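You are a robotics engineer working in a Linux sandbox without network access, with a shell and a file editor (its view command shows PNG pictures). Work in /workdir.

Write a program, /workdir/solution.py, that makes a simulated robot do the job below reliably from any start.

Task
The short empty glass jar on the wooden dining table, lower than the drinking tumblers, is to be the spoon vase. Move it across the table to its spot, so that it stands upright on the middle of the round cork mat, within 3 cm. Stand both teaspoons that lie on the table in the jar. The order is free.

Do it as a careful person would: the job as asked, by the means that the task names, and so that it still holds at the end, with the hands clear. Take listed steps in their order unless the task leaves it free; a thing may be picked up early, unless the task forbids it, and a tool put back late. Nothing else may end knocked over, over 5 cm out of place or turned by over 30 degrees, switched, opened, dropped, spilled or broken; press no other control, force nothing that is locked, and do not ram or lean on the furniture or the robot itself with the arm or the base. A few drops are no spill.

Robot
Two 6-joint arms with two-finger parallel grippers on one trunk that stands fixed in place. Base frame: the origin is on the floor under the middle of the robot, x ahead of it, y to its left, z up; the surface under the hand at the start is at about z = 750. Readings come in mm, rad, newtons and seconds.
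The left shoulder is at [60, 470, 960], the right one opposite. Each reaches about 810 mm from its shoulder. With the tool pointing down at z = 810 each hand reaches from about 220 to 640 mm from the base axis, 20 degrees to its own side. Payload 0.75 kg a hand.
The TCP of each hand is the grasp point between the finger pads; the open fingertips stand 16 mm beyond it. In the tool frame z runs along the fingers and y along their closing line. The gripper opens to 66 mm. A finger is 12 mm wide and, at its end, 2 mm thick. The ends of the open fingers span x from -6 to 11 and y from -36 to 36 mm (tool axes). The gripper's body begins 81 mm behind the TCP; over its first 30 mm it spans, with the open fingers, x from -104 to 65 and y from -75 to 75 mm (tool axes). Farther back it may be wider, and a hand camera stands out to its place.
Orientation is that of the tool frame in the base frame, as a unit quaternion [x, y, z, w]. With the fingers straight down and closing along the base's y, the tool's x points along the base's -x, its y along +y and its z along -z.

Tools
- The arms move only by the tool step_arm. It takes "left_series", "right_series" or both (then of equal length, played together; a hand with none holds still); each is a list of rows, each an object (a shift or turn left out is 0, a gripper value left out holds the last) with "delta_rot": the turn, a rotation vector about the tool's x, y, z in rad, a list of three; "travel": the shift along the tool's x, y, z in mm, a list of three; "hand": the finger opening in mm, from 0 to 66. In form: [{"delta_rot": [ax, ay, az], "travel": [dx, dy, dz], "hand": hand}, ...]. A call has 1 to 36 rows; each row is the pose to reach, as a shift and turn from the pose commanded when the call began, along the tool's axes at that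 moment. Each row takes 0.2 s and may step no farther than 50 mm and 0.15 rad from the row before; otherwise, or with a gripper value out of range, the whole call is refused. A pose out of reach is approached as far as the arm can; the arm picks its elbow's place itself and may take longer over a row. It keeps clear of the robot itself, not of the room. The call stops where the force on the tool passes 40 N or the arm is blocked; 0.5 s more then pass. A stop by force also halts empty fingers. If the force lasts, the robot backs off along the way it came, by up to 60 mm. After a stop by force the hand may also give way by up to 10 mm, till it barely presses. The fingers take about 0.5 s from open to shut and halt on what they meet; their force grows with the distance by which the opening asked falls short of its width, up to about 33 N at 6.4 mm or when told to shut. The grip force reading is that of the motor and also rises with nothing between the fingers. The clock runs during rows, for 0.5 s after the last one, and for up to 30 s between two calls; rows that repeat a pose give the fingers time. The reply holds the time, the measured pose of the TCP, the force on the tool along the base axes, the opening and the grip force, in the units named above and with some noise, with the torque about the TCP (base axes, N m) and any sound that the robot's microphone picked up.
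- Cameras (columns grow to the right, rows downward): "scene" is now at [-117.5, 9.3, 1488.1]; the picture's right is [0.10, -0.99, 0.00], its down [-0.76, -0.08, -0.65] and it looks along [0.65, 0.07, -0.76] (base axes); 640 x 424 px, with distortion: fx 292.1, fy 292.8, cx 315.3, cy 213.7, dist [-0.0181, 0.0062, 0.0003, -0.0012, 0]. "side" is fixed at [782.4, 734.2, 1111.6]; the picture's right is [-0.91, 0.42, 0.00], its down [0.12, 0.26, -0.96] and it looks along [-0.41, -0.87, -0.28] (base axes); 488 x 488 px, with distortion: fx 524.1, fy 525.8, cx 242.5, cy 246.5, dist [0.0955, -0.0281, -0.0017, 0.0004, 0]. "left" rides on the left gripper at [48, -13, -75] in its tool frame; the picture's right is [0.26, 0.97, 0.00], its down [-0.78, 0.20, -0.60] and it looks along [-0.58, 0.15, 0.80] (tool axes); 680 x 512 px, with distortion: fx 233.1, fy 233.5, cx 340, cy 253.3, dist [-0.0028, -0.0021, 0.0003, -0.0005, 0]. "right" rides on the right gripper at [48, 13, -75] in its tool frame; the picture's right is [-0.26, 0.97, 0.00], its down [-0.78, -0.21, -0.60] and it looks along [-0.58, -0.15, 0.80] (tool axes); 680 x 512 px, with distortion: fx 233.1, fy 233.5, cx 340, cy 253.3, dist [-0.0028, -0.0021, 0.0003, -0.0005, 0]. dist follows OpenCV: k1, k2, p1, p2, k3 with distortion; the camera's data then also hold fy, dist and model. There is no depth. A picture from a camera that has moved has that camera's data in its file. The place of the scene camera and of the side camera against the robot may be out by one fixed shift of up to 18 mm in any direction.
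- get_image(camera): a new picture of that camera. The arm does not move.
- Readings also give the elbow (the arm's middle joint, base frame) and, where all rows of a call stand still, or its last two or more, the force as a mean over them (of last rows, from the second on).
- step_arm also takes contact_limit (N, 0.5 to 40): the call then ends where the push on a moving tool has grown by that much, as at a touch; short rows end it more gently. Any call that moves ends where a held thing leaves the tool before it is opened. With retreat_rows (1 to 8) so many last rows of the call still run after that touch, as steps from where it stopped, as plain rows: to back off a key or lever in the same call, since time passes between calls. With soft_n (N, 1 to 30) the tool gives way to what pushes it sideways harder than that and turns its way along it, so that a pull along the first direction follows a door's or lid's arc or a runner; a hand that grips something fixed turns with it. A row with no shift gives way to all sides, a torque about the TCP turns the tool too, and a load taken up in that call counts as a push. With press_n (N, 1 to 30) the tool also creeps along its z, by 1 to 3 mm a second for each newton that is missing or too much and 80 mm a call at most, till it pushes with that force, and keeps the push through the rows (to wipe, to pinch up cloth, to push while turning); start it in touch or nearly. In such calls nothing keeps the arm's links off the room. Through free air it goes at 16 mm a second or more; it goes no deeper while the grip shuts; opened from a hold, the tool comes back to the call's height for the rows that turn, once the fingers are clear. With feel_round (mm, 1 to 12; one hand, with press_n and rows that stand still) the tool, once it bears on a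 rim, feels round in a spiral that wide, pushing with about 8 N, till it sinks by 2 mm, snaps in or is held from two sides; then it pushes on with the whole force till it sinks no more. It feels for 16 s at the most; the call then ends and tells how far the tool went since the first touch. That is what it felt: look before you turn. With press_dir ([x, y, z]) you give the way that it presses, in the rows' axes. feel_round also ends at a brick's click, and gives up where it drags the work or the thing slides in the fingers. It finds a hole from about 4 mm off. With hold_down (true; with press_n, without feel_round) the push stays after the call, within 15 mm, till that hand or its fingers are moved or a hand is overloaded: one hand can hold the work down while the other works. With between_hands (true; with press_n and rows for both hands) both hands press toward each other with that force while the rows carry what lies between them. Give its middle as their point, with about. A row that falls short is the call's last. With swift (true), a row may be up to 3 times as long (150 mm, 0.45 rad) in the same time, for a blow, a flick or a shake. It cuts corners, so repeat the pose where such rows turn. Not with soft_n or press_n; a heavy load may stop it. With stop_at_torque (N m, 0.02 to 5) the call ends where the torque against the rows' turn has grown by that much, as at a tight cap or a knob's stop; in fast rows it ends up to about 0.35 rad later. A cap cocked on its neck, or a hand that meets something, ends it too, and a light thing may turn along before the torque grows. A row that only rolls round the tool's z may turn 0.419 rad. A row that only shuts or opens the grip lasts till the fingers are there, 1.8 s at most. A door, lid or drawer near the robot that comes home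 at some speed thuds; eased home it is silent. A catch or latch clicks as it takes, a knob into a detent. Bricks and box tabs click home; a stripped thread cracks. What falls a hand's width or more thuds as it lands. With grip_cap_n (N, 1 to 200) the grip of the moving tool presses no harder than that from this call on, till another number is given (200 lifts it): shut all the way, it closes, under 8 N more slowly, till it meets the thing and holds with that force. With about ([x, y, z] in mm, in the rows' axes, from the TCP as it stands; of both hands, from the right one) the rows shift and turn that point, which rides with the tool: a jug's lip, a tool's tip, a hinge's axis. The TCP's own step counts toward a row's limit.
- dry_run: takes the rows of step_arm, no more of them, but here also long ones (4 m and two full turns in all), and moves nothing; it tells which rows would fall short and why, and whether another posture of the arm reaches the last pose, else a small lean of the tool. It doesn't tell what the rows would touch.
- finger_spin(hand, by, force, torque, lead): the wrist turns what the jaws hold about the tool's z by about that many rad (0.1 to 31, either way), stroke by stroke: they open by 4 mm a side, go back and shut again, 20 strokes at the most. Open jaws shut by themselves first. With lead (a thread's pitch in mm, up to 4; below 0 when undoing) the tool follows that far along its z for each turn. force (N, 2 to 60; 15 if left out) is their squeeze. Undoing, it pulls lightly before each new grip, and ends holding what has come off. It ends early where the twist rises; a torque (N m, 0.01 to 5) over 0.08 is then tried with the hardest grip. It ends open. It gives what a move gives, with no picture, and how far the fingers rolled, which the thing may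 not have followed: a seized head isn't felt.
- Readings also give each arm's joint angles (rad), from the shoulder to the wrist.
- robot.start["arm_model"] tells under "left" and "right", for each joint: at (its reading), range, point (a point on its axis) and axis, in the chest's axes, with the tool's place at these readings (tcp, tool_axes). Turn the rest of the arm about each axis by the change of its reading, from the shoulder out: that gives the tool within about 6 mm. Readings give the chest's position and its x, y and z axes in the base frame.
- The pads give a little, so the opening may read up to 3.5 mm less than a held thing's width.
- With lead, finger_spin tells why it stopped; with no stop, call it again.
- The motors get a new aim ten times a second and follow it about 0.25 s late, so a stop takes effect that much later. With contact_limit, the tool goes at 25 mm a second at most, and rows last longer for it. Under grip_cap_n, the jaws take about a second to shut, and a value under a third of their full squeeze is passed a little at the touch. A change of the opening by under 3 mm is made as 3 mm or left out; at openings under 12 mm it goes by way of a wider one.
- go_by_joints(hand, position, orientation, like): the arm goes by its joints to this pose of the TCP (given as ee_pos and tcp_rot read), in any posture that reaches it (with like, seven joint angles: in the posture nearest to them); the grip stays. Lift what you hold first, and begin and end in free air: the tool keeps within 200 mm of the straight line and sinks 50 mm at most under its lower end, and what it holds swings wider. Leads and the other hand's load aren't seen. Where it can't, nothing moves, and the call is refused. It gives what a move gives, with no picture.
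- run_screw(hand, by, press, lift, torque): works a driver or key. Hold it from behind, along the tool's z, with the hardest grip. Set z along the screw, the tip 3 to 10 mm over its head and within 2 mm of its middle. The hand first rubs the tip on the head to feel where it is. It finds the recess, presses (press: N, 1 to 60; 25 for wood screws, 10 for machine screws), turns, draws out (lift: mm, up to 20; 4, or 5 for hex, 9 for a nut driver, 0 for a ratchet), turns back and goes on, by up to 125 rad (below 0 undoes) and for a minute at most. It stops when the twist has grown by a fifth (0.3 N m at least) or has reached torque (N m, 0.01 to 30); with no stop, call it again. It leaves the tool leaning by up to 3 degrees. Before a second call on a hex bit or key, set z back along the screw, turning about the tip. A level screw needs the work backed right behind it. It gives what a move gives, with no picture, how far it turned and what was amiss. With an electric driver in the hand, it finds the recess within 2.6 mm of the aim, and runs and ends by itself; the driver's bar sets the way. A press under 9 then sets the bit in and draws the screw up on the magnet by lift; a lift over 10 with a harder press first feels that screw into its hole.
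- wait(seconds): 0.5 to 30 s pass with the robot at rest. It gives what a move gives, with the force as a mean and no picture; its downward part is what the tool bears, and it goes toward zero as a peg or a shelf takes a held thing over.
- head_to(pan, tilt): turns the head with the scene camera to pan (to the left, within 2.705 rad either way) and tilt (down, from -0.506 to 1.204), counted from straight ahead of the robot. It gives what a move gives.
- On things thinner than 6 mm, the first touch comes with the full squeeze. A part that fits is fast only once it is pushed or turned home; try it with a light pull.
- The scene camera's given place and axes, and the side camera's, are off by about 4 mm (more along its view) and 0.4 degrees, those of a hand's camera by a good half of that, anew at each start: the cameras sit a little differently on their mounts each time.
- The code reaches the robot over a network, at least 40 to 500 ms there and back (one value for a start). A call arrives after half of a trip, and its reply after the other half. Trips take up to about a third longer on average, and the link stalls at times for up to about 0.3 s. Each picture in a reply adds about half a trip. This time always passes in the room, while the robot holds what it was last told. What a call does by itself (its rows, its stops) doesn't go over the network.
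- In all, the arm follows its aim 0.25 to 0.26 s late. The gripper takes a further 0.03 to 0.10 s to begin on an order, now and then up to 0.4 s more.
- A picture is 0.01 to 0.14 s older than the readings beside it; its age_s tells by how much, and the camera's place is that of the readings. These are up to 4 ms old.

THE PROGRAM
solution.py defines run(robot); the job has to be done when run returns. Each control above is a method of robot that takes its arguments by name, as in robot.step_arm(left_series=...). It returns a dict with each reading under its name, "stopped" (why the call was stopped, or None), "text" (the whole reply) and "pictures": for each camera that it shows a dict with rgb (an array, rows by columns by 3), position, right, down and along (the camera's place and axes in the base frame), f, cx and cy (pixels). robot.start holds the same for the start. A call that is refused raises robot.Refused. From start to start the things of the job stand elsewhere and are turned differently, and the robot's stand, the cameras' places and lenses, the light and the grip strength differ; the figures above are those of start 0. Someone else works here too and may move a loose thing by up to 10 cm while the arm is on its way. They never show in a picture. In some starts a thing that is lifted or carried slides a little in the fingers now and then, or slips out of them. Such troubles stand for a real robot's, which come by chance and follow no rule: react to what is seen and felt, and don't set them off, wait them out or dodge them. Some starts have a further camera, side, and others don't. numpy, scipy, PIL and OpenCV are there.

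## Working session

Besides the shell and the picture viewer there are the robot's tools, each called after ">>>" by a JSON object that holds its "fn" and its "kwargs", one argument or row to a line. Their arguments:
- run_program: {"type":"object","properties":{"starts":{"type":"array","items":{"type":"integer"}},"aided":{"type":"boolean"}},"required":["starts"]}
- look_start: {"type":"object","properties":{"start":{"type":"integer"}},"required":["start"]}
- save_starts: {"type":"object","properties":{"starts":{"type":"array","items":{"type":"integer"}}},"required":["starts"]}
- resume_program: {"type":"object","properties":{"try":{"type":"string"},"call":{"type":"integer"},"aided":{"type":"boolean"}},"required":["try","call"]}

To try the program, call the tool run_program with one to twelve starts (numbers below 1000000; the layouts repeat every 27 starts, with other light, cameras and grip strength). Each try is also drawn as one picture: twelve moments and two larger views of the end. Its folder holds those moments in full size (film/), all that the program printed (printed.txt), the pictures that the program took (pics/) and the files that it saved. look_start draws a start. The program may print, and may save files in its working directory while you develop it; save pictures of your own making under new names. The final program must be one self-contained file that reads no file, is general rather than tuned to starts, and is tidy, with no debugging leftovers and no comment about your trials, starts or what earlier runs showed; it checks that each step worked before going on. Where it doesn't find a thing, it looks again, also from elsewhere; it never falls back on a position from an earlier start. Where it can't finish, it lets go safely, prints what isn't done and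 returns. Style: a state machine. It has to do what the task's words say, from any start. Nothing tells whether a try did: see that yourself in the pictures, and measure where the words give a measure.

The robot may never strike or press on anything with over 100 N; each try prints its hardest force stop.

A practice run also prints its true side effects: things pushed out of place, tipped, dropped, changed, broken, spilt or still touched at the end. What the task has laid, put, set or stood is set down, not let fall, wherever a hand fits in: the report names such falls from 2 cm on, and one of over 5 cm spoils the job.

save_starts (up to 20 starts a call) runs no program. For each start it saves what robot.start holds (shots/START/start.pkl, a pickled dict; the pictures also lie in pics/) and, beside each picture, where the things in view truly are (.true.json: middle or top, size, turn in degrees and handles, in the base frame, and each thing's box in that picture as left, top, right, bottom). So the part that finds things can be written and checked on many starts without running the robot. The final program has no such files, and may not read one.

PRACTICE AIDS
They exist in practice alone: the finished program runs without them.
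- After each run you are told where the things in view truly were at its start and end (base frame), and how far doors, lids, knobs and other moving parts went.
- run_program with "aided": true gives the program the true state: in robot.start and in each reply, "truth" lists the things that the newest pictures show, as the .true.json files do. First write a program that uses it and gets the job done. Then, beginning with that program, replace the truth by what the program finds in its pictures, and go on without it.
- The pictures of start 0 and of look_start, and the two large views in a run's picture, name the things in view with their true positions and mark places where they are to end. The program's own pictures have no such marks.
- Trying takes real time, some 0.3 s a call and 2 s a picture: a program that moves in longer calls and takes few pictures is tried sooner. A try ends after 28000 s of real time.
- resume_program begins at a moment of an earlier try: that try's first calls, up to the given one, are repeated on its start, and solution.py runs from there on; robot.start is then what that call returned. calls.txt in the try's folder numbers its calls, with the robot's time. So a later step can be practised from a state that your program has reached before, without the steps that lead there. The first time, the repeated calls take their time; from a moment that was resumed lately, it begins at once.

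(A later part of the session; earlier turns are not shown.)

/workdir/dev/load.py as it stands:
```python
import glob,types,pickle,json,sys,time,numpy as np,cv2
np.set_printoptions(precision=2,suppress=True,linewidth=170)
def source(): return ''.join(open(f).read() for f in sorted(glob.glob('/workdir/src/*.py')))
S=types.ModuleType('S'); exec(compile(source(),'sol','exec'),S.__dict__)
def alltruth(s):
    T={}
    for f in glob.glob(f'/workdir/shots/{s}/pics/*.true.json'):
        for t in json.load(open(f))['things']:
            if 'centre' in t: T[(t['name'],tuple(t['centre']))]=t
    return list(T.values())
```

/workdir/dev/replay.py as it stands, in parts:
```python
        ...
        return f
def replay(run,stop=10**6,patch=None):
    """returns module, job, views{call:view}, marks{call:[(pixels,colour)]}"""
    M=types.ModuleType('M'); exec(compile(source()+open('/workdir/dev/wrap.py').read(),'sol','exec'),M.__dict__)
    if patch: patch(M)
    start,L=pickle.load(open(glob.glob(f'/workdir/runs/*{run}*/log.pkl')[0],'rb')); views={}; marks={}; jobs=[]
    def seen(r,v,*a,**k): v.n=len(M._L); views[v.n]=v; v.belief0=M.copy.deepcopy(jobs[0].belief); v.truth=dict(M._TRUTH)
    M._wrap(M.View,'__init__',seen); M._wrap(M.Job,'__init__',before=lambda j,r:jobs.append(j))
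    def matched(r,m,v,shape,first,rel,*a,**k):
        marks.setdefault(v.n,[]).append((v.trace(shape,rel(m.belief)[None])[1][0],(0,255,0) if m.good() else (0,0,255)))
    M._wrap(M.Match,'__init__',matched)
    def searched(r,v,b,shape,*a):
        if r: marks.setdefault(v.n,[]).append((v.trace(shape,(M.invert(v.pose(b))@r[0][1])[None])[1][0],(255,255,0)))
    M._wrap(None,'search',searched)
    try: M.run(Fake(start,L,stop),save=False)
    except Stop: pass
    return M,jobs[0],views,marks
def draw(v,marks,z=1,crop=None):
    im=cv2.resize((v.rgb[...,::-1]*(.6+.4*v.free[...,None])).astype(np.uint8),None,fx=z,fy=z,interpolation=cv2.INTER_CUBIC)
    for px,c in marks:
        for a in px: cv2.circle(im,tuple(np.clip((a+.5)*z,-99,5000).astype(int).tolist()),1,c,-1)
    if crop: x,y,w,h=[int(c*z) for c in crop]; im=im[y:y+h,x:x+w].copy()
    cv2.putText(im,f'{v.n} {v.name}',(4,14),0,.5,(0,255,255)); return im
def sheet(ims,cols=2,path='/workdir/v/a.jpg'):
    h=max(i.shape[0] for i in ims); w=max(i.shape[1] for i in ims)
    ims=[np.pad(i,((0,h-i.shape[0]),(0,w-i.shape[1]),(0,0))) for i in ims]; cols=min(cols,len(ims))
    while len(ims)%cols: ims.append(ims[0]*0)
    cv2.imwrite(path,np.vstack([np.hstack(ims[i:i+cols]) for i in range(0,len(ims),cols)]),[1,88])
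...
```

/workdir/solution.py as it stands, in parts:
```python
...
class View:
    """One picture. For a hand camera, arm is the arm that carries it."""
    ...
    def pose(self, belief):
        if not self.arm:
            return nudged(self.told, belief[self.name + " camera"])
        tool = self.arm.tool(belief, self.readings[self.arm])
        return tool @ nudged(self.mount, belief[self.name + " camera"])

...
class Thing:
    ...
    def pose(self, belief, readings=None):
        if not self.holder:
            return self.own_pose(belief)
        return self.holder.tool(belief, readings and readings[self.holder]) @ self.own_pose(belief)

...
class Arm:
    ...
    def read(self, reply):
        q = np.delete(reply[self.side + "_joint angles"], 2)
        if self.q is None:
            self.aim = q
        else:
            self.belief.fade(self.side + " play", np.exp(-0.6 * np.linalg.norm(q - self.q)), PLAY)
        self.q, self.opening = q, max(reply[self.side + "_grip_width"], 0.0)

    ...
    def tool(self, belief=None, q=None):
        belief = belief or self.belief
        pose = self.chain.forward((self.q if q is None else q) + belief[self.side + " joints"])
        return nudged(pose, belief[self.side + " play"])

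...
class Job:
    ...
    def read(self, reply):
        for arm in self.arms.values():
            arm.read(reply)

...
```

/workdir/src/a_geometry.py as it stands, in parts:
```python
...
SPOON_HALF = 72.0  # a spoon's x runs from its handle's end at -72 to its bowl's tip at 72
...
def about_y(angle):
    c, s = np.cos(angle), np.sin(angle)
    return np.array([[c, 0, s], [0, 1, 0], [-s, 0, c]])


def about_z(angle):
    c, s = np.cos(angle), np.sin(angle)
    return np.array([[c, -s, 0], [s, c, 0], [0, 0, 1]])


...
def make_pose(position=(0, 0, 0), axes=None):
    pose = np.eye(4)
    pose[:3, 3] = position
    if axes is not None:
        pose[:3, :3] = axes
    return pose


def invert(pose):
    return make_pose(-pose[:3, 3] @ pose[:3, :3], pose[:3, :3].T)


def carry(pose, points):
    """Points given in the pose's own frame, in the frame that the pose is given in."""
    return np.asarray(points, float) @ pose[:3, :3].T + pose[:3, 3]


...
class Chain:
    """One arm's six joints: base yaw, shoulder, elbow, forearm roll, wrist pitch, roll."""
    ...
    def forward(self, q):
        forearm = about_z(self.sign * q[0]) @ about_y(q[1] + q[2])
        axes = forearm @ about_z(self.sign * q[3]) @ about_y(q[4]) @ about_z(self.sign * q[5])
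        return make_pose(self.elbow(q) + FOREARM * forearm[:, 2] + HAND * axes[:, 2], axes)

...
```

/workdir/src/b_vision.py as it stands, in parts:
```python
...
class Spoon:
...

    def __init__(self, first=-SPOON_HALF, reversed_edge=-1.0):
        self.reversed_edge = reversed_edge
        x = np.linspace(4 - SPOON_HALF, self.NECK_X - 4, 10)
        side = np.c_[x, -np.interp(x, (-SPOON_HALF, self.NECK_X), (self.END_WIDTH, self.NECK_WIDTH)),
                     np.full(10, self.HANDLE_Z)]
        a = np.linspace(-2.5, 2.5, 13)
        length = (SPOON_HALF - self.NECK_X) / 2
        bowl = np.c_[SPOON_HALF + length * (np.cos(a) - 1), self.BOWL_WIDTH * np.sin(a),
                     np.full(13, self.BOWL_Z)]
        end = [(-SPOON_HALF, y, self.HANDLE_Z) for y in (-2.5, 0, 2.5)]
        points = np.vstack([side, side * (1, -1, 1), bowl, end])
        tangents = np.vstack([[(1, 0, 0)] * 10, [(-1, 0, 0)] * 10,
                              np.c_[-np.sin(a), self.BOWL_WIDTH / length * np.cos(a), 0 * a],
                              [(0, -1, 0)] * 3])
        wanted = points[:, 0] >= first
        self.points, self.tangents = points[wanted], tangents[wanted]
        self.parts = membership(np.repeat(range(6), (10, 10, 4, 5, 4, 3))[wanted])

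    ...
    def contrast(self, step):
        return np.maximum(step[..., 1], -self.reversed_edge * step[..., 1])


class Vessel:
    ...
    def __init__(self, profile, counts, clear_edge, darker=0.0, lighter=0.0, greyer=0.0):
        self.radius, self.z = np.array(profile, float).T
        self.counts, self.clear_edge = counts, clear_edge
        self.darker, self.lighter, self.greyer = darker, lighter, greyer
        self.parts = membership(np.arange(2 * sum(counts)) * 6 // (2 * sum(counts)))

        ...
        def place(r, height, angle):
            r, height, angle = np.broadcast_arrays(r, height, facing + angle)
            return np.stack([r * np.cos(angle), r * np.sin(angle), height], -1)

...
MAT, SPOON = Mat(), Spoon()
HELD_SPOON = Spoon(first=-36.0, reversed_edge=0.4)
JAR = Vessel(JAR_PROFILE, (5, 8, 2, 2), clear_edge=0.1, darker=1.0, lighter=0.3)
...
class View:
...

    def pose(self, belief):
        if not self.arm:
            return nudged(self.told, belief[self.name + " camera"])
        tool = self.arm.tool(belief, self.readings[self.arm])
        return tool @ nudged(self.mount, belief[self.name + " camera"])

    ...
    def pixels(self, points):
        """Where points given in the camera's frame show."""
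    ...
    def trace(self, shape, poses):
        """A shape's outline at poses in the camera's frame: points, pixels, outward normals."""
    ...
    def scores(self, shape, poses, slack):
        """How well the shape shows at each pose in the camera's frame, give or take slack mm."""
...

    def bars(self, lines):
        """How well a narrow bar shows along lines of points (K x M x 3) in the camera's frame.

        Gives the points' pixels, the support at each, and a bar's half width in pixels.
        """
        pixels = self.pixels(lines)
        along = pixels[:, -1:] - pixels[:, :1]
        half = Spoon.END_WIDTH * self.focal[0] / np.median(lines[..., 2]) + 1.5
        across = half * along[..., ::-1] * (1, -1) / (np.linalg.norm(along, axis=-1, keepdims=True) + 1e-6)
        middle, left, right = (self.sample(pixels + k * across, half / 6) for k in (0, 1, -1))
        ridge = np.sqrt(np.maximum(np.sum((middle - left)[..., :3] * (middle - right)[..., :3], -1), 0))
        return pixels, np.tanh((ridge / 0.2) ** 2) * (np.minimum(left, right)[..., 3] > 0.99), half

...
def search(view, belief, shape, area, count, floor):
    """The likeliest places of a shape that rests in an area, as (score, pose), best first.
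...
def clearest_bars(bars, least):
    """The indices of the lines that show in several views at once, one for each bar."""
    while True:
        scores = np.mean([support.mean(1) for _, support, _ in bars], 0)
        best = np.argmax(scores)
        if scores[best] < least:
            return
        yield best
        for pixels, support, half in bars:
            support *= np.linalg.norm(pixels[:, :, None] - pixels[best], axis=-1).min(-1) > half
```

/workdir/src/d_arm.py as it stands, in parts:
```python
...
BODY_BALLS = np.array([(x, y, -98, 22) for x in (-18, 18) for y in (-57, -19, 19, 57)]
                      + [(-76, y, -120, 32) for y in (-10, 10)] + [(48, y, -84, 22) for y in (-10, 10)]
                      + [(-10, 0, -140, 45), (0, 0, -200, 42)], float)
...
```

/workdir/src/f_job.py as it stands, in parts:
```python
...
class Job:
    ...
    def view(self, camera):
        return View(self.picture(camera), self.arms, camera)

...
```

```bash
cd /workdir && python3 - <<'E'
import pickle,re,sys; sys.path.insert(0,'dev')
from load import *
D=pickle.load(open('runs/011_start30/dry.pkl','rb'))
print(D[0][5][:700])
for y,az,tilt,z,P,t in D:
    m=re.search(r"row (\d+): the arm would meet",t); f=re.search(r"rows? (\d+)",t)
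    if m:
        p=P[int(m.group(1))-1]; B=S.carry(p,S.BODY_BALLS[:,:3]); i=np.argmin(B[:,0]-S.BODY_BALLS[:,3])
        print(y,az,tilt,z,'x',p[0,3],'first',f and f.group(1),m.group(1),'ball',B[i].round(),S.BODY_BALLS[i,3])
    else: print(y,az,tilt,z,'-',t[:150].replace('\n',' '))
E
```

```text
left hand would fall short: row 19, 20, 21, 22, 23, 24, 25, 26, 27, 28, 29, 30, 31, 32 (row 19: the arm would meet the robot's body; short by 9.0 mm and 0.0 rad; no clear posture reaches the last pose from here)
100 -1.0 0 760 x 240.0 first 19 19 ball [182.  84. 858.] 22.0
100 -1.0 0 800 x 230.0 first 20 20 ball [172.  84. 898.] 22.0
100 -1.0 0 850 x 200.0 first 23 23 ball [142.  84. 948.] 22.0
100 -1.0 0 900 - every row is in reach
100 0 0 760 x 230.0 first 20 20 ball [182.  90. 844.] 22.0
100 0 0 800 x 190.0 first 24 24 ball [142.  90. 884.] 22.0
100 0 0 850 x 180.0 first 25 25 ball [132.  90. 934.] 22.0
100 0 0 900 - every row is in reach
100 -2.0 0 760 x 250.0 first 18 18 ball [191. 107. 858.] 22.0
100 -2.0 0 800 x 230.0 first 20 20 ball [171. 107. 898.] 22.0
100 -2.0 0 850 x 200.0 first 23 23 ball [141. 107. 948.] 22.0
100 -2.0 0 900 - every row is in reach
100 0 0.5 760 x 270.0 first 16 16 ball [174. 100. 936.] 42.0
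100 0 0.5 800 x 250.0 first 18 18 ball [154. 100. 976.] 42.0
100 0 0.5 850 x 170.0 first 26 26 ball [  74.  100. 1026.] 42.0
100 0 0.5 900 - every row is in reach
100 -0.6 0.9 760 x 300.0 first 13 13 ball [171. 188. 884.] 42.0
100 -0.6 0.9 800 x 270.0 first 16 16 ball [141. 188. 924.] 42.0
100 -0.6 0.9 850 x 190.0 first 24 24 ball [ 61. 188. 974.] 42.0
100 -0.6 0.9 900 - every row is in reach
250 -1.0 0 760 x 240.0 first 19 19 ball [182. 234. 858.] 22.0
250 -1.0 0 800 x 230.0 first 20 20 ball [172. 234. 898.] 22.0
250 -1.0 0 850 x 200.0 first 23 23 ball [142. 234. 948.] 22.0
250 -1.0 0 900 - every row is in reach
250 0 0 760 x 230.0 first 20 20 ball [182. 240. 844.] 22.0
250 0 0 800 x 190.0 first 24 24 ball [142. 240. 884.] 22.0
250 0 0 850 x 180.0 first 25 25 ball [132. 240. 934.] 22.0
250 0 0 900 - every row is in reach
250 -2.0 0 760 x 240.0 first 19 19 ball [181. 257. 858.] 22.0
250 -2.0 0 800 x 230.0 first 20 20 ball [171. 257. 898.] 22.0
250 -2.0 0 850 x 200.0 first 23 23 ball [141. 257. 948.] 22.0
250 -2.0 0 900 - every row is in reach
250 0 0.5 760 x 270.0 first 16 16 ball [174. 250. 936.] 42.0
250 0 0.5 800 x 250.0 first 18 18 ball [154. 250. 976.] 42.0
250 0 0.5 850 x 170.0 first 26 26 ball [  74.  250. 1026.] 42.0
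250 0 0.5 900 - every row is in reach
```

```bash
cd /workdir && python3 - <<'E'
import pickle,re,sys; sys.path.insert(0,'dev')
from load import *
D=pickle.load(open('runs/011_start30/dry.pkl','rb'))
def room(p,X,Z,op):
    f=S.FINGER_BALLS+(0,op/2,0,0); B=np.vstack([f,f*(1,-1,1,1),S.BODY_BALLS]); c=S.carry(p,B[:,:3]); a=c[:,0]-X; b=c[:,2]-Z
    d=np.where(np.minimum(a,b)>0,np.hypot(a,b),np.maximum(a,b))-B[:,3]; return d.min(),d.argmin()
fail=S.Chain('left').forward(np.radians([55,22,127,-33,14,-121.]))
print(fail, S.carry(fail,S.BODY_BALLS[:,:3]).round())
for X,Z in ((160,840),(170,845),(170,860),(175,850),(180,860)):
    o=[]
    for y,az,tilt,z,P,t in D[:20]:
        m=re.search(r"row (\d+): the arm would meet",t)
        p=P[int(m.group(1))-1] if m else P[-1]
        o.append(f"{room(p,X,Z,66)[0]:.0f}"+('' if m else 'ok'))
    print(X,Z,*o,'fail',room(fail,X,Z,40))
E
```

```text
[[  0.84  -0.46   0.29 303.6 ]
 [ -0.42  -0.89  -0.19 167.98]
 [  0.35   0.04  -0.94 771.76]
 [  0.     0.     0.     1.  ]] [[286. 245. 855.]
 [268. 211. 857.]
 [251. 177. 858.]
 [233. 144. 859.]
 [316. 230. 868.]
 [299. 196. 869.]
 [281. 162. 870.]
 [264. 129. 872.]
 [209. 232. 857.]
 [200. 214. 858.]
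 [324. 173. 867.]
 [314. 155. 868.]
 [254. 199. 899.]
 [245. 206. 959.]]
160 840 7 4 4 44ok 0 3 11 44ok 14 2 6 44ok 6 -9 3 43ok 4 -13 1 45ok fail (np.float64(11.758287085224893), np.int64(17))
170 845 -4 -7 -6 39ok -10 -8 1 39ok 2 -9 -4 39ok -4 -16 -3 38ok -3 -20 -5 40ok fail (np.float64(0.5911897903597847), np.int64(17))
170 860 -10 -7 -13 24ok -10 -8 -3 24ok -1 -9 -12 24ok -4 -24 -14 23ok -18 -27 -17 25ok fail (np.float64(-2.0741881165350833), np.int64(17))
175 850 -11 -12 -11 34ok -15 -13 -6 34ok -4 -14 -9 34ok -9 -21 -8 33ok -8 -25 -10 35ok fail (np.float64(-5.849632237687494), np.int64(17))
180 860 -20 -17 -16 24ok -20 -18 -13 24ok -11 -19 -16 24ok -14 -31 -18 23ok -18 -35 -20 25ok fail (np.float64(-12.074188116535083), np.int64(17))
```

```bash
cd /workdir && cp -r src src_v2 && python3 - <<'E'
import re
p='dev/replay.py'; s=open(p).read()
s=s.replace("def replay(run,stop=10**6,patch=None):","def replay(run,stop=10**6,patch=None,own=True):")
s=s.replace("exec(compile(source()+open('/workdir/dev/wrap.py').read(),'sol','exec'),M.__dict__)","exec(compile(open(glob.glob(f'/workdir/runs/*{run}*/solution.py')[0]).read() if own else source()+open('/workdir/dev/wrap.py').read(),'sol','exec'),M.__dict__)")
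s=s.replace("v.truth=dict(M._TRUTH)","v.truth=dict(M._TRUTH); v.things={t.name:M.copy.copy(t) for t in (jobs[0].mat,jobs[0].jar,jobs[0].spoon)}")
open(p,'w').write(s)
E
cat > dev/snap.py <<'E'
from replay import *
# snap.py run n,n,... : stores plain data of views for tests of newer code
import os
os.makedirs('snaps',exist_ok=True)
run=sys.argv[1]; ns=[int(a) for a in sys.argv[2].split(',')]
M,j,V,K=replay(run,max(ns)+1)
for n in ns:
    v=V[n]; b=v.belief0; later=V[min([k for k in V if k>n],default=n)].belief0
    d=dict(name=v.name,rgb=v.rgb.astype(np.uint8),free=v.free,focal=v.focal,centre=v.centre,distortion=v.distortion,told=v.pose(later),truth=v.truth,
           jar=v.things['jar'].pose(later) if v.things['jar'].origin is not None else None)
    sp=v.things['spoon']
    if sp.holder: d['tool']=sp.holder.tool(later,v.readings[sp.holder]); d['held']=sp.origin
    pickle.dump(d,open(f'snaps/{run}_{n}.pkl','wb'))
E
cat >> dev/load.py <<'E'
def snap(name):
    d=pickle.load(open(f'/workdir/snaps/{name}.pkl','rb')); v=S.View.__new__(S.View); v.__dict__.update(d); v.rgb=v.rgb.astype(np.float32); v.layers={}; v.arm=None; v.n=name[-9:]
    v.pose=lambda b=None:v.told
    return v
E
(python3 dev/snap.py 010_start27 119,122 & python3 dev/snap.py 010_start29 73,76,77,89,91,93,102,104,106; wait) 2>&1 | tail -3
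(python3 dev/snap.py 010_start32 107,109,111,131,134,135,145,147,149 & python3 dev/snap.py 008_start1 179,183,188; wait) 2>&1 | tail -3; ls snaps; grep -h bars runs/010*/log.txt | cut -c1-220
```

```text
Setback: the spoon does not show in the fingers.
Setback: no hand can get at the spoon.
The jar is on the mat, with both teaspoons.
Setback: the jar does not show where it was.
Setback: the right arm stopped in row 7 (right hand): the held thing left the tool; the commanded pose is now the measured one.
The jar is on the mat, with both teaspoons.
008_start1_179.pkl
008_start1_183.pkl
008_start1_188.pkl
010_start27_119.pkl
010_start27_122.pkl
010_start29_102.pkl
010_start29_104.pkl
010_start29_106.pkl
010_start29_73.pkl
010_start29_76.pkl
010_start29_77.pkl
010_start29_89.pkl
010_start29_91.pkl
010_start29_93.pkl
010_start32_107.pkl
010_start32_109.pkl
010_start32_111.pkl
010_start32_131.pkl
010_start32_134.pkl
010_start32_135.pkl
010_start32_145.pkl
010_start32_147.pkl
010_start32_149.pkl
 230.3 #99   bars 0.32 0.32 0.47 [ 26.  26. 137.] 0.61 0.01 0.37 [-32. -22. 135.] 0.34 0.17 0.23 [ 29.  11. 138.] true [[595.0, 241.0, 753.0], [454.0, -273.0, 753.0]]
 334.7 #145   bars 0.19 0.61 0.24 [ 34.  16. 135.] 0.08 0.22 0.58 [-36.  21. 129.] 0.27 0.05 0.40 [-33. -21. 133.] true [[595.0, 241.0, 753.0], [455.0, -271.0, 753.0]]
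 447.5 #196   bars 0.39 0.06 0.55 [ -4.  37. 138.] 0.29 0.31 0.29 [ 11. -39. 133.] 0.35 0.09 0.23 [ 39. -12. 133.] true [[595.0, 241.0, 753.0], [457.0, -272.0, 753.0]]
 549.3 #240   bars 0.41 0.27 0.48 [  9.  36. 138.] 0.58 0.16 0.21 [ -2. -37. 136.] 0.36 0.21 0.17 [ 43. -11. 122.] true [[595.0, 241.0, 753.0], [456.0, -273.0, 753.0]]
 202.0 #93   bars 1.00 1.00 1.00 [ 39.  -2. 127.] 0.11 0.69 0.67 [ 37. -17. 131.] 0.46 0.38 0.36 [ 32.  23. 133.] true [[407.0, 240.0, 753.0], [443.0, -13.0, 828.0]]
 240.7 #106   bars 1.00 1.00 1.00 [ 44.   1. 125.] 0.19 0.64 0.68 [ 38. -17. 130.] 0.49 0.35 0.38 [ 32.  23. 133.] true [[407.0, 240.0, 753.0], [443.0, -13.0, 828.0]]
 175.3 #80   bars 0.31 0.44 0.30 [-40. -10. 129.] 0.22 0.37 0.18 [  2.  40. 131.] 0.41 0.18 0.07 [ 36. -19. 132.] true [[364.0, 140.0, 753.0], [367.0, -190.0, 753.0]]
 223.0 #95   bars 0.27 0.52 0.23 [-41.  -7. 129.] 0.35 0.34 0.13 [  2.  43. 125.] 0.45 0.13 0.07 [ 34. -16. 137.] true [[364.0, 140.0, 753.0], [367.0, -190.0, 753.0]]
 249.1 #104   bars 0.31 0.28 0.48 [-42. -11. 126.] 0.41 0.40 0.05 [ 21. -30. 137.] 0.30 0.12 0.18 [-10.  42. 125.] true [[364.0, 140.0, 753.0], [367.0, -190.0, 753.0]]
 275.4 #113   bars 0.00 0.46 0.40 [-20. -35. 131.] 0.50 0.01 0.01 [ 37. -12. 135.] 0.29 0.03 0.12 [ 28. -27. 136.] true [[364.0, 140.0, 753.0], [367.0, -190.0, 753.0]]
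 300.4 #122   bars 0.26 0.49 0.28 [-41.  -9. 127.] 0.33 0.34 0.11 [  5.  43. 125.] 0.48 0.10 0.06 [ 34. -16. 137.] true [[364.0, 140.0, 753.0], [367.0, -190.0, 753.0]]
 265.9 #111   bars 0.01 0.12 0.73 [-38.  19. 127.] 0.31 0.09 0.38 [-37. -19. 131.] 0.23 0.09 0.27 [ 39. -11. 132.] true [[531.0, 247.0, 753.0], [454.0, -217.0, 753.0]]
 345.4 #149   bars 1.00 1.00 1.00 [ 26.  35. 127.] 0.42 0.71 0.80 [ 33.  19. 127.] 0.42 0.42 0.00 [-38. -18. 127.] true [[531.0, 247.0, 753.0], [490.0, 12.0, 829.0]]
```

```bash
cd /workdir && cat > dev/t_stand.py <<'E'
from replay import *
import itertools
G=[('010_start29',89,91,93),('010_start29',102,104,106),('010_start32',107,109,111),('010_start32',145,147,149),('008_start1',179,183,188)]
if len(sys.argv)>1: G=[(a.split(':')[0],*a.split(':')[1].split(',')) for a in sys.argv[1:]]
ims=[]
for run,*ns in G:
    V=[snap(f'{run}_{n}') for n in ns]; jar=V[-1].jar[:3,3]
    bars=[v.bars(S.carry(S.invert(v.told),jar+S.LEANING_HANDLES)) for v in V]; o=[];H=[]
    for i in itertools.islice(S.clearest_bars(bars,0.),3): o.append(f'{np.mean([b[i].mean() for _,b,_ in bars]):.2f} ('+' '.join(f'{b[i].mean():.2f}' for _,b,_ in bars)+')'); H.append(i)
    print(run,ns,*o)
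    for v,(px,_,_) in zip(V,bars):
        c=v.pixels(S.carry(S.invert(v.told),jar+[0,0,80])); r=35 if v.name=='scene' else 80
        ims.append(draw(v,[(px[i],c_) for i,c_ in zip(H,[(0,255,0),(255,255,0),(255,0,255)])],120/r,(max(c[0]-r,0),max(c[1]-r,0),2*r,2*r)))
sheet(ims,6)
E
python3 dev/t_stand.py
python3 - <<'E'
p='/workdir/src/b_vision.py'; s=open(p).read()
s=s.replace("""        ridge = np.sqrt(np.maximum(np.sum((middle - left)[..., :3] * (middle - right)[..., :3], -1), 0))
""","""        left_step, right_step = (middle - left)[..., :3], (middle - right)[..., :3]
        larger = np.maximum(np.linalg.norm(left_step, axis=-1), np.linalg.norm(right_step, axis=-1))
        ridge = np.maximum(np.sum(left_step * right_step, -1), 0) / (larger + 1e-6)
""")
s=s.replace(".min(-1) > half",".min(-1) > 1.3 * half")
open(p,'w').write(s)
E
python3 dev/t_stand.py
```

```text
010_start29 [89, 91, 93] 1.00 (1.00 1.00 1.00) 0.49 (0.11 0.69 0.67) 0.40 (0.46 0.38 0.36)
010_start29 [102, 104, 106] 1.00 (1.00 1.00 1.00) 0.50 (0.19 0.64 0.68) 0.40 (0.49 0.35 0.38)
010_start32 [107, 109, 111] 0.29 (0.01 0.12 0.73) 0.26 (0.32 0.09 0.38) 0.20 (0.23 0.09 0.27)
010_start32 [145, 147, 149] 1.00 (1.00 1.00 1.00) 0.64 (0.42 0.71 0.80) 0.28 (0.41 0.42 0.00)
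008_start1 [179, 183, 188] 0.99 (1.00 0.98 1.00) 0.72 (0.74 0.85 0.57) 0.35 (0.04 0.32 0.68)
010_start29 [89, 91, 93] 1.00 (1.00 1.00 1.00) 0.31 (0.06 0.13 0.74) 0.16 (0.10 0.37 0.00)
010_start29 [102, 104, 106] 1.00 (1.00 1.00 1.00) 0.32 (0.09 0.12 0.75) 0.19 (0.06 0.51 0.01)
010_start32 [107, 109, 111] 0.19 (0.00 0.02 0.55) 0.17 (0.17 0.14 0.19) 0.13 (0.14 0.00 0.24)
010_start32 [145, 147, 149] 0.99 (1.00 1.00 0.97) 0.27 (0.18 0.10 0.53) 0.21 (0.01 0.41 0.21)
008_start1 [179, 183, 188] 0.96 (0.99 0.90 1.00) 0.59 (0.24 0.83 0.71) 0.12 (0.00 0.11 0.26)
```

View /workdir/v/a.jpg

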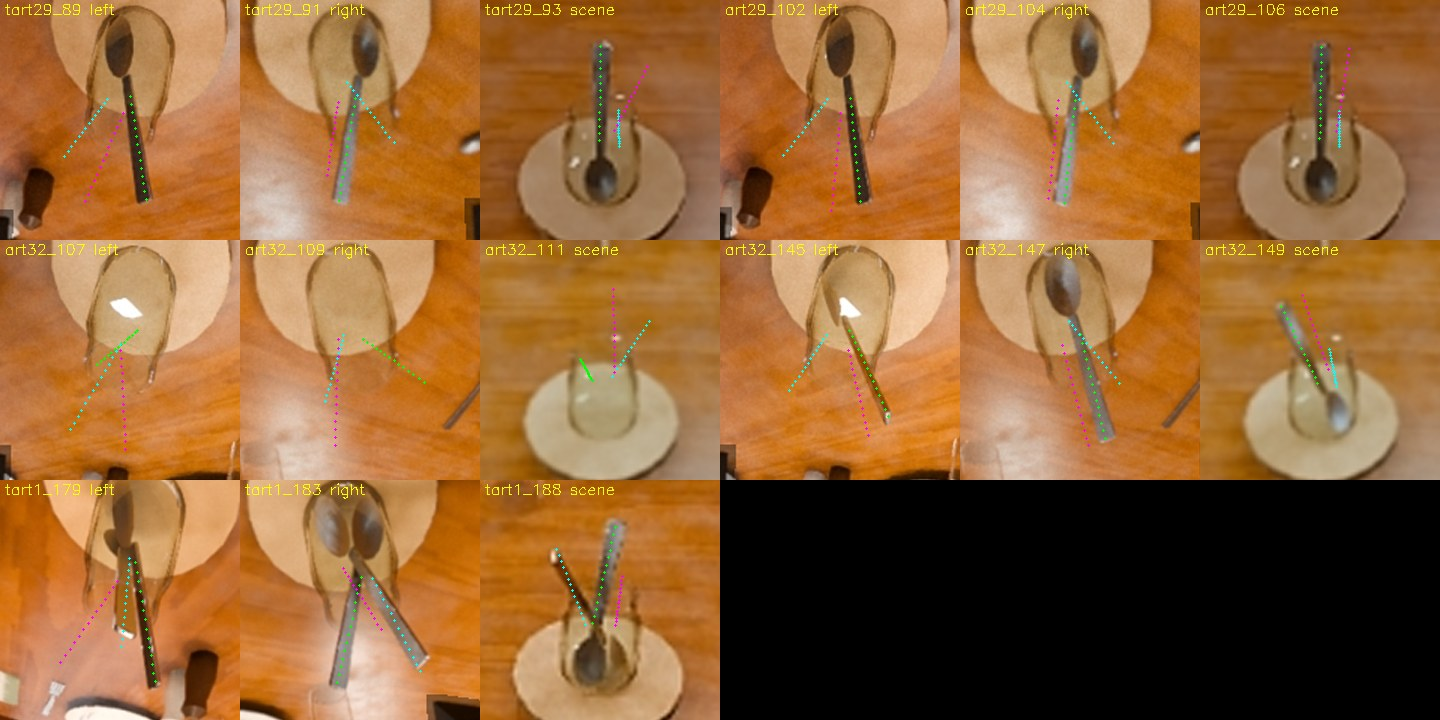

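```bash
cd /workdir && python3 - <<'E'
p='/workdir/src/b_vision.py'; s=open(p).read()
s=s.replace('''    def pose(self, belief):
        if not self.arm:''','''    def against(self, earlier):
        """A copy that shows, white on black, what has changed since a view from the same place."""
        now, before = (np.log(cv2.GaussianBlur(view.rgb, (0, 0), 0.7) + 15) for view in (self, earlier))
        now -= np.median(now - before, axis=(0, 1))
        near = np.ones((3, 3), np.uint8)
        change = np.maximum(now - cv2.dilate(before, near), cv2.erode(before, near) - now).max(-1)
        other = copy.copy(self)
        other.rgb, other.layers = np.dstack([np.interp(change, (0.02, 0.12), (90, 255))] * 3), {}
        return other

    def pose(self, belief):
        if not self.arm:''')
s=s.replace('''    def __init__(self, first=-SPOON_HALF, reversed_edge=-1.0):
        self.reversed_edge = reversed_edge
''','''    def __init__(self, first=-SPOON_HALF):
''')
s=s.replace('''        return np.maximum(step[..., 1], -self.reversed_edge * step[..., 1])
''','''        return step[..., 1]
''')
s=s.replace("HELD_SPOON = Spoon(first=-36.0, reversed_edge=0.4)","HELD_SPOON = Spoon(first=-25.0)")
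open(p,'w').write(s)
E
cat > dev/t_held.py <<'E'
from replay import *
G=[('010_start27',119,122),('010_start29',73,76),('010_start32',131,134)]
if len(sys.argv)>1: G=[(a.split(':')[0],*a.split(':')[1].split(',')) for a in sys.argv[1:]]
ims=[]; D=S.DEG
for run,a,b in G:
    A,B=snap(f'{run}_{a}'),snap(f'{run}_{b}'); v=B.against(A); v.rgb=v.rgb.astype(np.float32)
    g=np.array([(t,s,l) for t in range(-40,41,2) for s in range(-8,9,2) for l in range(-24,25,3)])
    P=np.array([S.make_pose(S.TIP,S.about_y(t*D))@S.make_pose(-S.TIP)@B.held@S.make_pose((l,s,0)) for t,s,l in g])
    T=S.invert(v.told)@B.tool
    sc=v.scores(S.Spoon(first=float(sys.argv[0] and 10)),T@P,2.0); m=sc-((g/(40,8,30))**2).sum(1)*.15; i=m.argmax(); i0=np.abs(g).sum(1).argmin()
    c=S.carry(B.tool@P[i],(0,0,3.5)); t=min(B.truth['teaspoon'],key=lambda t:np.linalg.norm(c-t['centre']))['centre']
    print(run,g[i],sc[i].round(2),'prior',sc[i0].round(2),'err',c-t,'prior err',S.carry(B.tool@P[i0],(0,0,3.5))-t)
    k=[(v.trace(S.HELD_SPOON,(T@P[j])[None])[1][0],col) for j,col in((i0,(0,0,255)),(i,(0,255,0)))]
    c=v.pixels(S.carry(T@P[i0],(0,0,0))); r=100
    ims+=[draw(w,kk,2,(c[0]-r,max(c[1]-r,0),2*r,2*r)) for w,kk in((A,[]),(B,[]),(v,k))]
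sheet(ims,3)
E
python3 dev/t_held.py
```

```text
010_start27 [ 0 -2  3] 0.4 prior 0.2 err [-2.8  -1.18  0.69] prior err [-1.01 -2.38  3.58]
010_start29 [-4 -2 -6] 0.47 prior 0.1 err [-0.87  9.64  5.89] prior err [-3.56  6.56  0.18]
010_start32 [-2 -2 -3] 0.36 prior 0.26 err [-4.39  3.66  3.58] prior err [-4.08  0.69  0.93]
```

View /workdir/v/a.jpg

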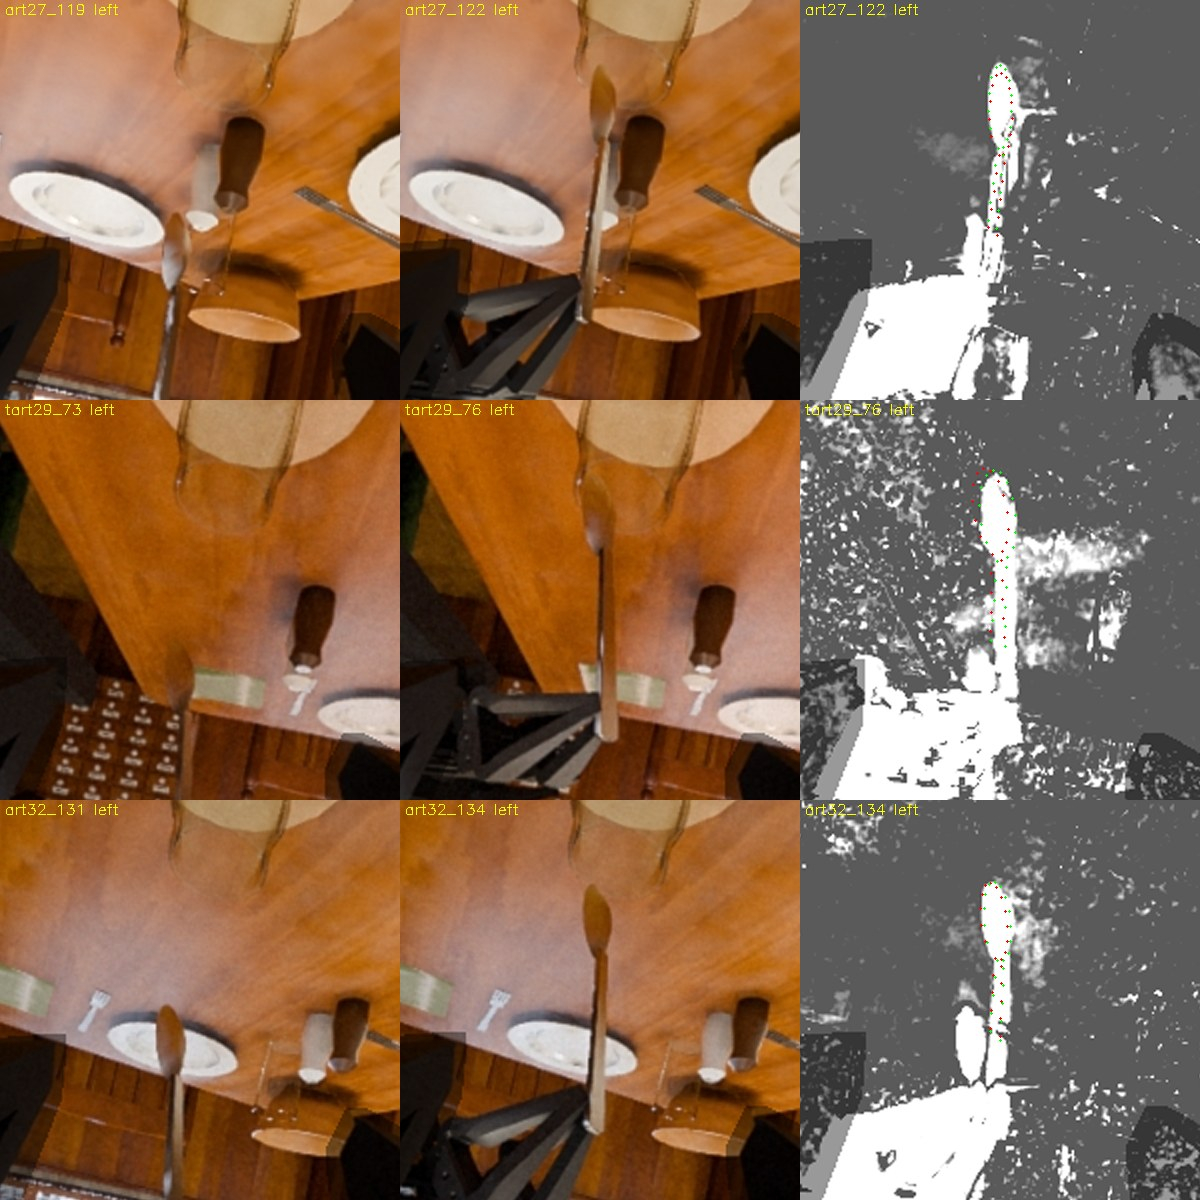

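```bash
cd /workdir && grep -h "search scene spoon" runs/010_start29/log.txt runs/010_start32/log.txt runs/010_start27/log.txt | cut -c1-100
```

```text
 121.2 #53   search scene spoon 0.80@405,242 0.66@388,-208 0.47@448,-596
 202.0 #94   search scene spoon 0.81@406,243 0.47@449,-594 0.46@344,-596
 156.3 #66   search scene spoon 0.80@529,247 0.72@449,-217 0.50@400,-546
 265.9 #112   search scene spoon 0.79@528,247 0.74@454,-215 0.50@400,-545
 125.5 #55   search scene spoon 0.82@449,-274 0.75@600,238 0.49@393,-545
 230.3 #100   search scene spoon 0.81@453,-273 0.75@598,238 0.48@395,-546
 334.7 #146   search scene spoon 0.81@454,-270 0.75@597,237 0.47@396,-553
 447.5 #197   search scene spoon 0.83@455,-271 0.76@596,237 0.48@396,-546
 549.3 #241   search scene spoon 0.82@454,-271 0.77@596,237 0.48@396,-553
```

```bash
cd /workdir && (python3 dev/snap.py 010_start29 53 & python3 dev/snap.py 010_start32 112; wait) 2>&1 | tail -1
python3 - <<'E'
import re
p='/workdir/src/b_vision.py'; s=open(p).read()
a=s.index("    def against(self"); b=s.index("    def pose(self, belief):")
s=s[:a]+s[b:]
s=s.replace('''    def bars(self, lines):''','''    def newcomer(self, earlier, shape, poses):
        """How well the shape, at each pose in the camera's frame, fits what an earlier view lacks."""
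        now, before = (np.log(cv2.GaussianBlur(view.rgb, (0, 0), 0.6) + 25) for view in (self, earlier))
        now -= np.median(now - before, axis=(0, 1))
        near = cv2.getStructuringElement(cv2.MORPH_CROSS, (3, 3))
        change = np.maximum(now - cv2.dilate(before, near), cv2.erode(before, near) - now).max(-1)
        change = cv2.GaussianBlur(np.maximum(change, 0) / (np.abs(change) + 0.15), (0, 0), 0.6)
        _, pixels, normals = self.trace(shape, poses)
        inside, outside = (cv2.remap(change, (pixels + k * normals).astype(np.float32), None, cv2.INTER_LINEAR)
                           for k in (-1.0, 2.0))
        return (inside - outside).mean(1)

    def bars(self, lines):''')
s=s.replace("HELD_SPOON = Spoon(first=-25.0)","HELD_SPOON = Spoon(first=-5.0)")
open(p,'w').write(s)
E
cat > dev/t_held.py <<'E'
from replay import *
G=[('010_start27',119,122),('010_start29',73,76,53,77),('010_start32',131,134,112,135)]
if len(sys.argv)>1: G=[(a.split(':')[0],*a.split(':')[1].split(',')) for a in sys.argv[1:]]
ims=[]; D=S.DEG
for run,*ns in G:
    V=[snap(f'{run}_{a}') for a in ns]; B=V[-1]; t0=time.time()
    g=np.array([(t,s,l) for t in np.arange(-39,40,1.5) for s in np.arange(-9,10,1.5) for l in range(-24,25,3)])
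    P=np.array([S.make_pose(S.TIP,S.about_y(t*D)@S.about_z(s*D))@S.make_pose(-S.TIP)@B.held@S.make_pose((l,0,0)) for t,s,l in g])
    sc=np.array([v.newcomer(a,S.HELD_SPOON,S.invert(v.told)@B.tool@P) for a,v in zip(V[::2],V[1::2])])
    m=sc.mean(0)-((g/(40,12,30))**2).sum(1)*.08; i=m.argmax(); i0=np.abs(g).sum(1).argmin()
    tip=(B.tool@P@[72,0,3.5,1])[:,:3]; far=np.linalg.norm(tip-tip[i],axis=1)>14
    c=S.carry(B.tool@P[i],(0,0,3.5)); t=min(B.truth['teaspoon'],key=lambda t:np.linalg.norm(c-t['centre']))['centre']
    print(run,g[i],sc[:,i].round(2),'prior',sc[:,i0].round(2),'other',sc.mean(0)[far].max().round(2),'err',c-t,'prior err',S.carry(B.tool@P[i0],(0,0,3.5))-t,'tip moved',tip[i]-tip[i0],f'{time.time()-t0:.1f}s')
    for v in V[1::2]:
        T=S.invert(v.told)@B.tool
        k=[(v.trace(S.HELD_SPOON,(T@P[j])[None])[1][0],col) for j,col in((i0,(0,0,255)),(i,(0,255,0)))]
        c=v.pixels(S.carry(T@P[i0],(20,0,0))); r=40 if v.name=='scene' else 70
        ims+=[draw(v,k,140/r,(c[0]-r,max(c[1]-r,0),2*r,2*r))]
sheet(ims,5)
E
python3 dev/t_held.py
```

```text
Setback: the spoon does not show in the fingers.
010_start27 [0.  1.5 3. ] [0.4] prior [0.27] other 0.35 err [-2.2  -1.66  0.67] prior err [-1.01 -2.38  3.58] tip moved [-2.42  1.74 -2.82] 0.2s
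010_start29 [ 0. -3.  0.] [0.34 0.32] prior [0.12 0.16] other 0.18 err [-0.97  3.16  1.72] prior err [-2.51  5.36  2.12] tip moved [ 3.65 -5.23 -0.95] 0.3s
010_start32 [ 0.  -1.5  0. ] [0.45 0.47] prior [0.34 0.5 ] other 0.29 err [-3.38  0.19  1.93] prior err [-4.34  0.87  1.92] tip moved [ 2.26 -1.6   0.01] 0.3s
```

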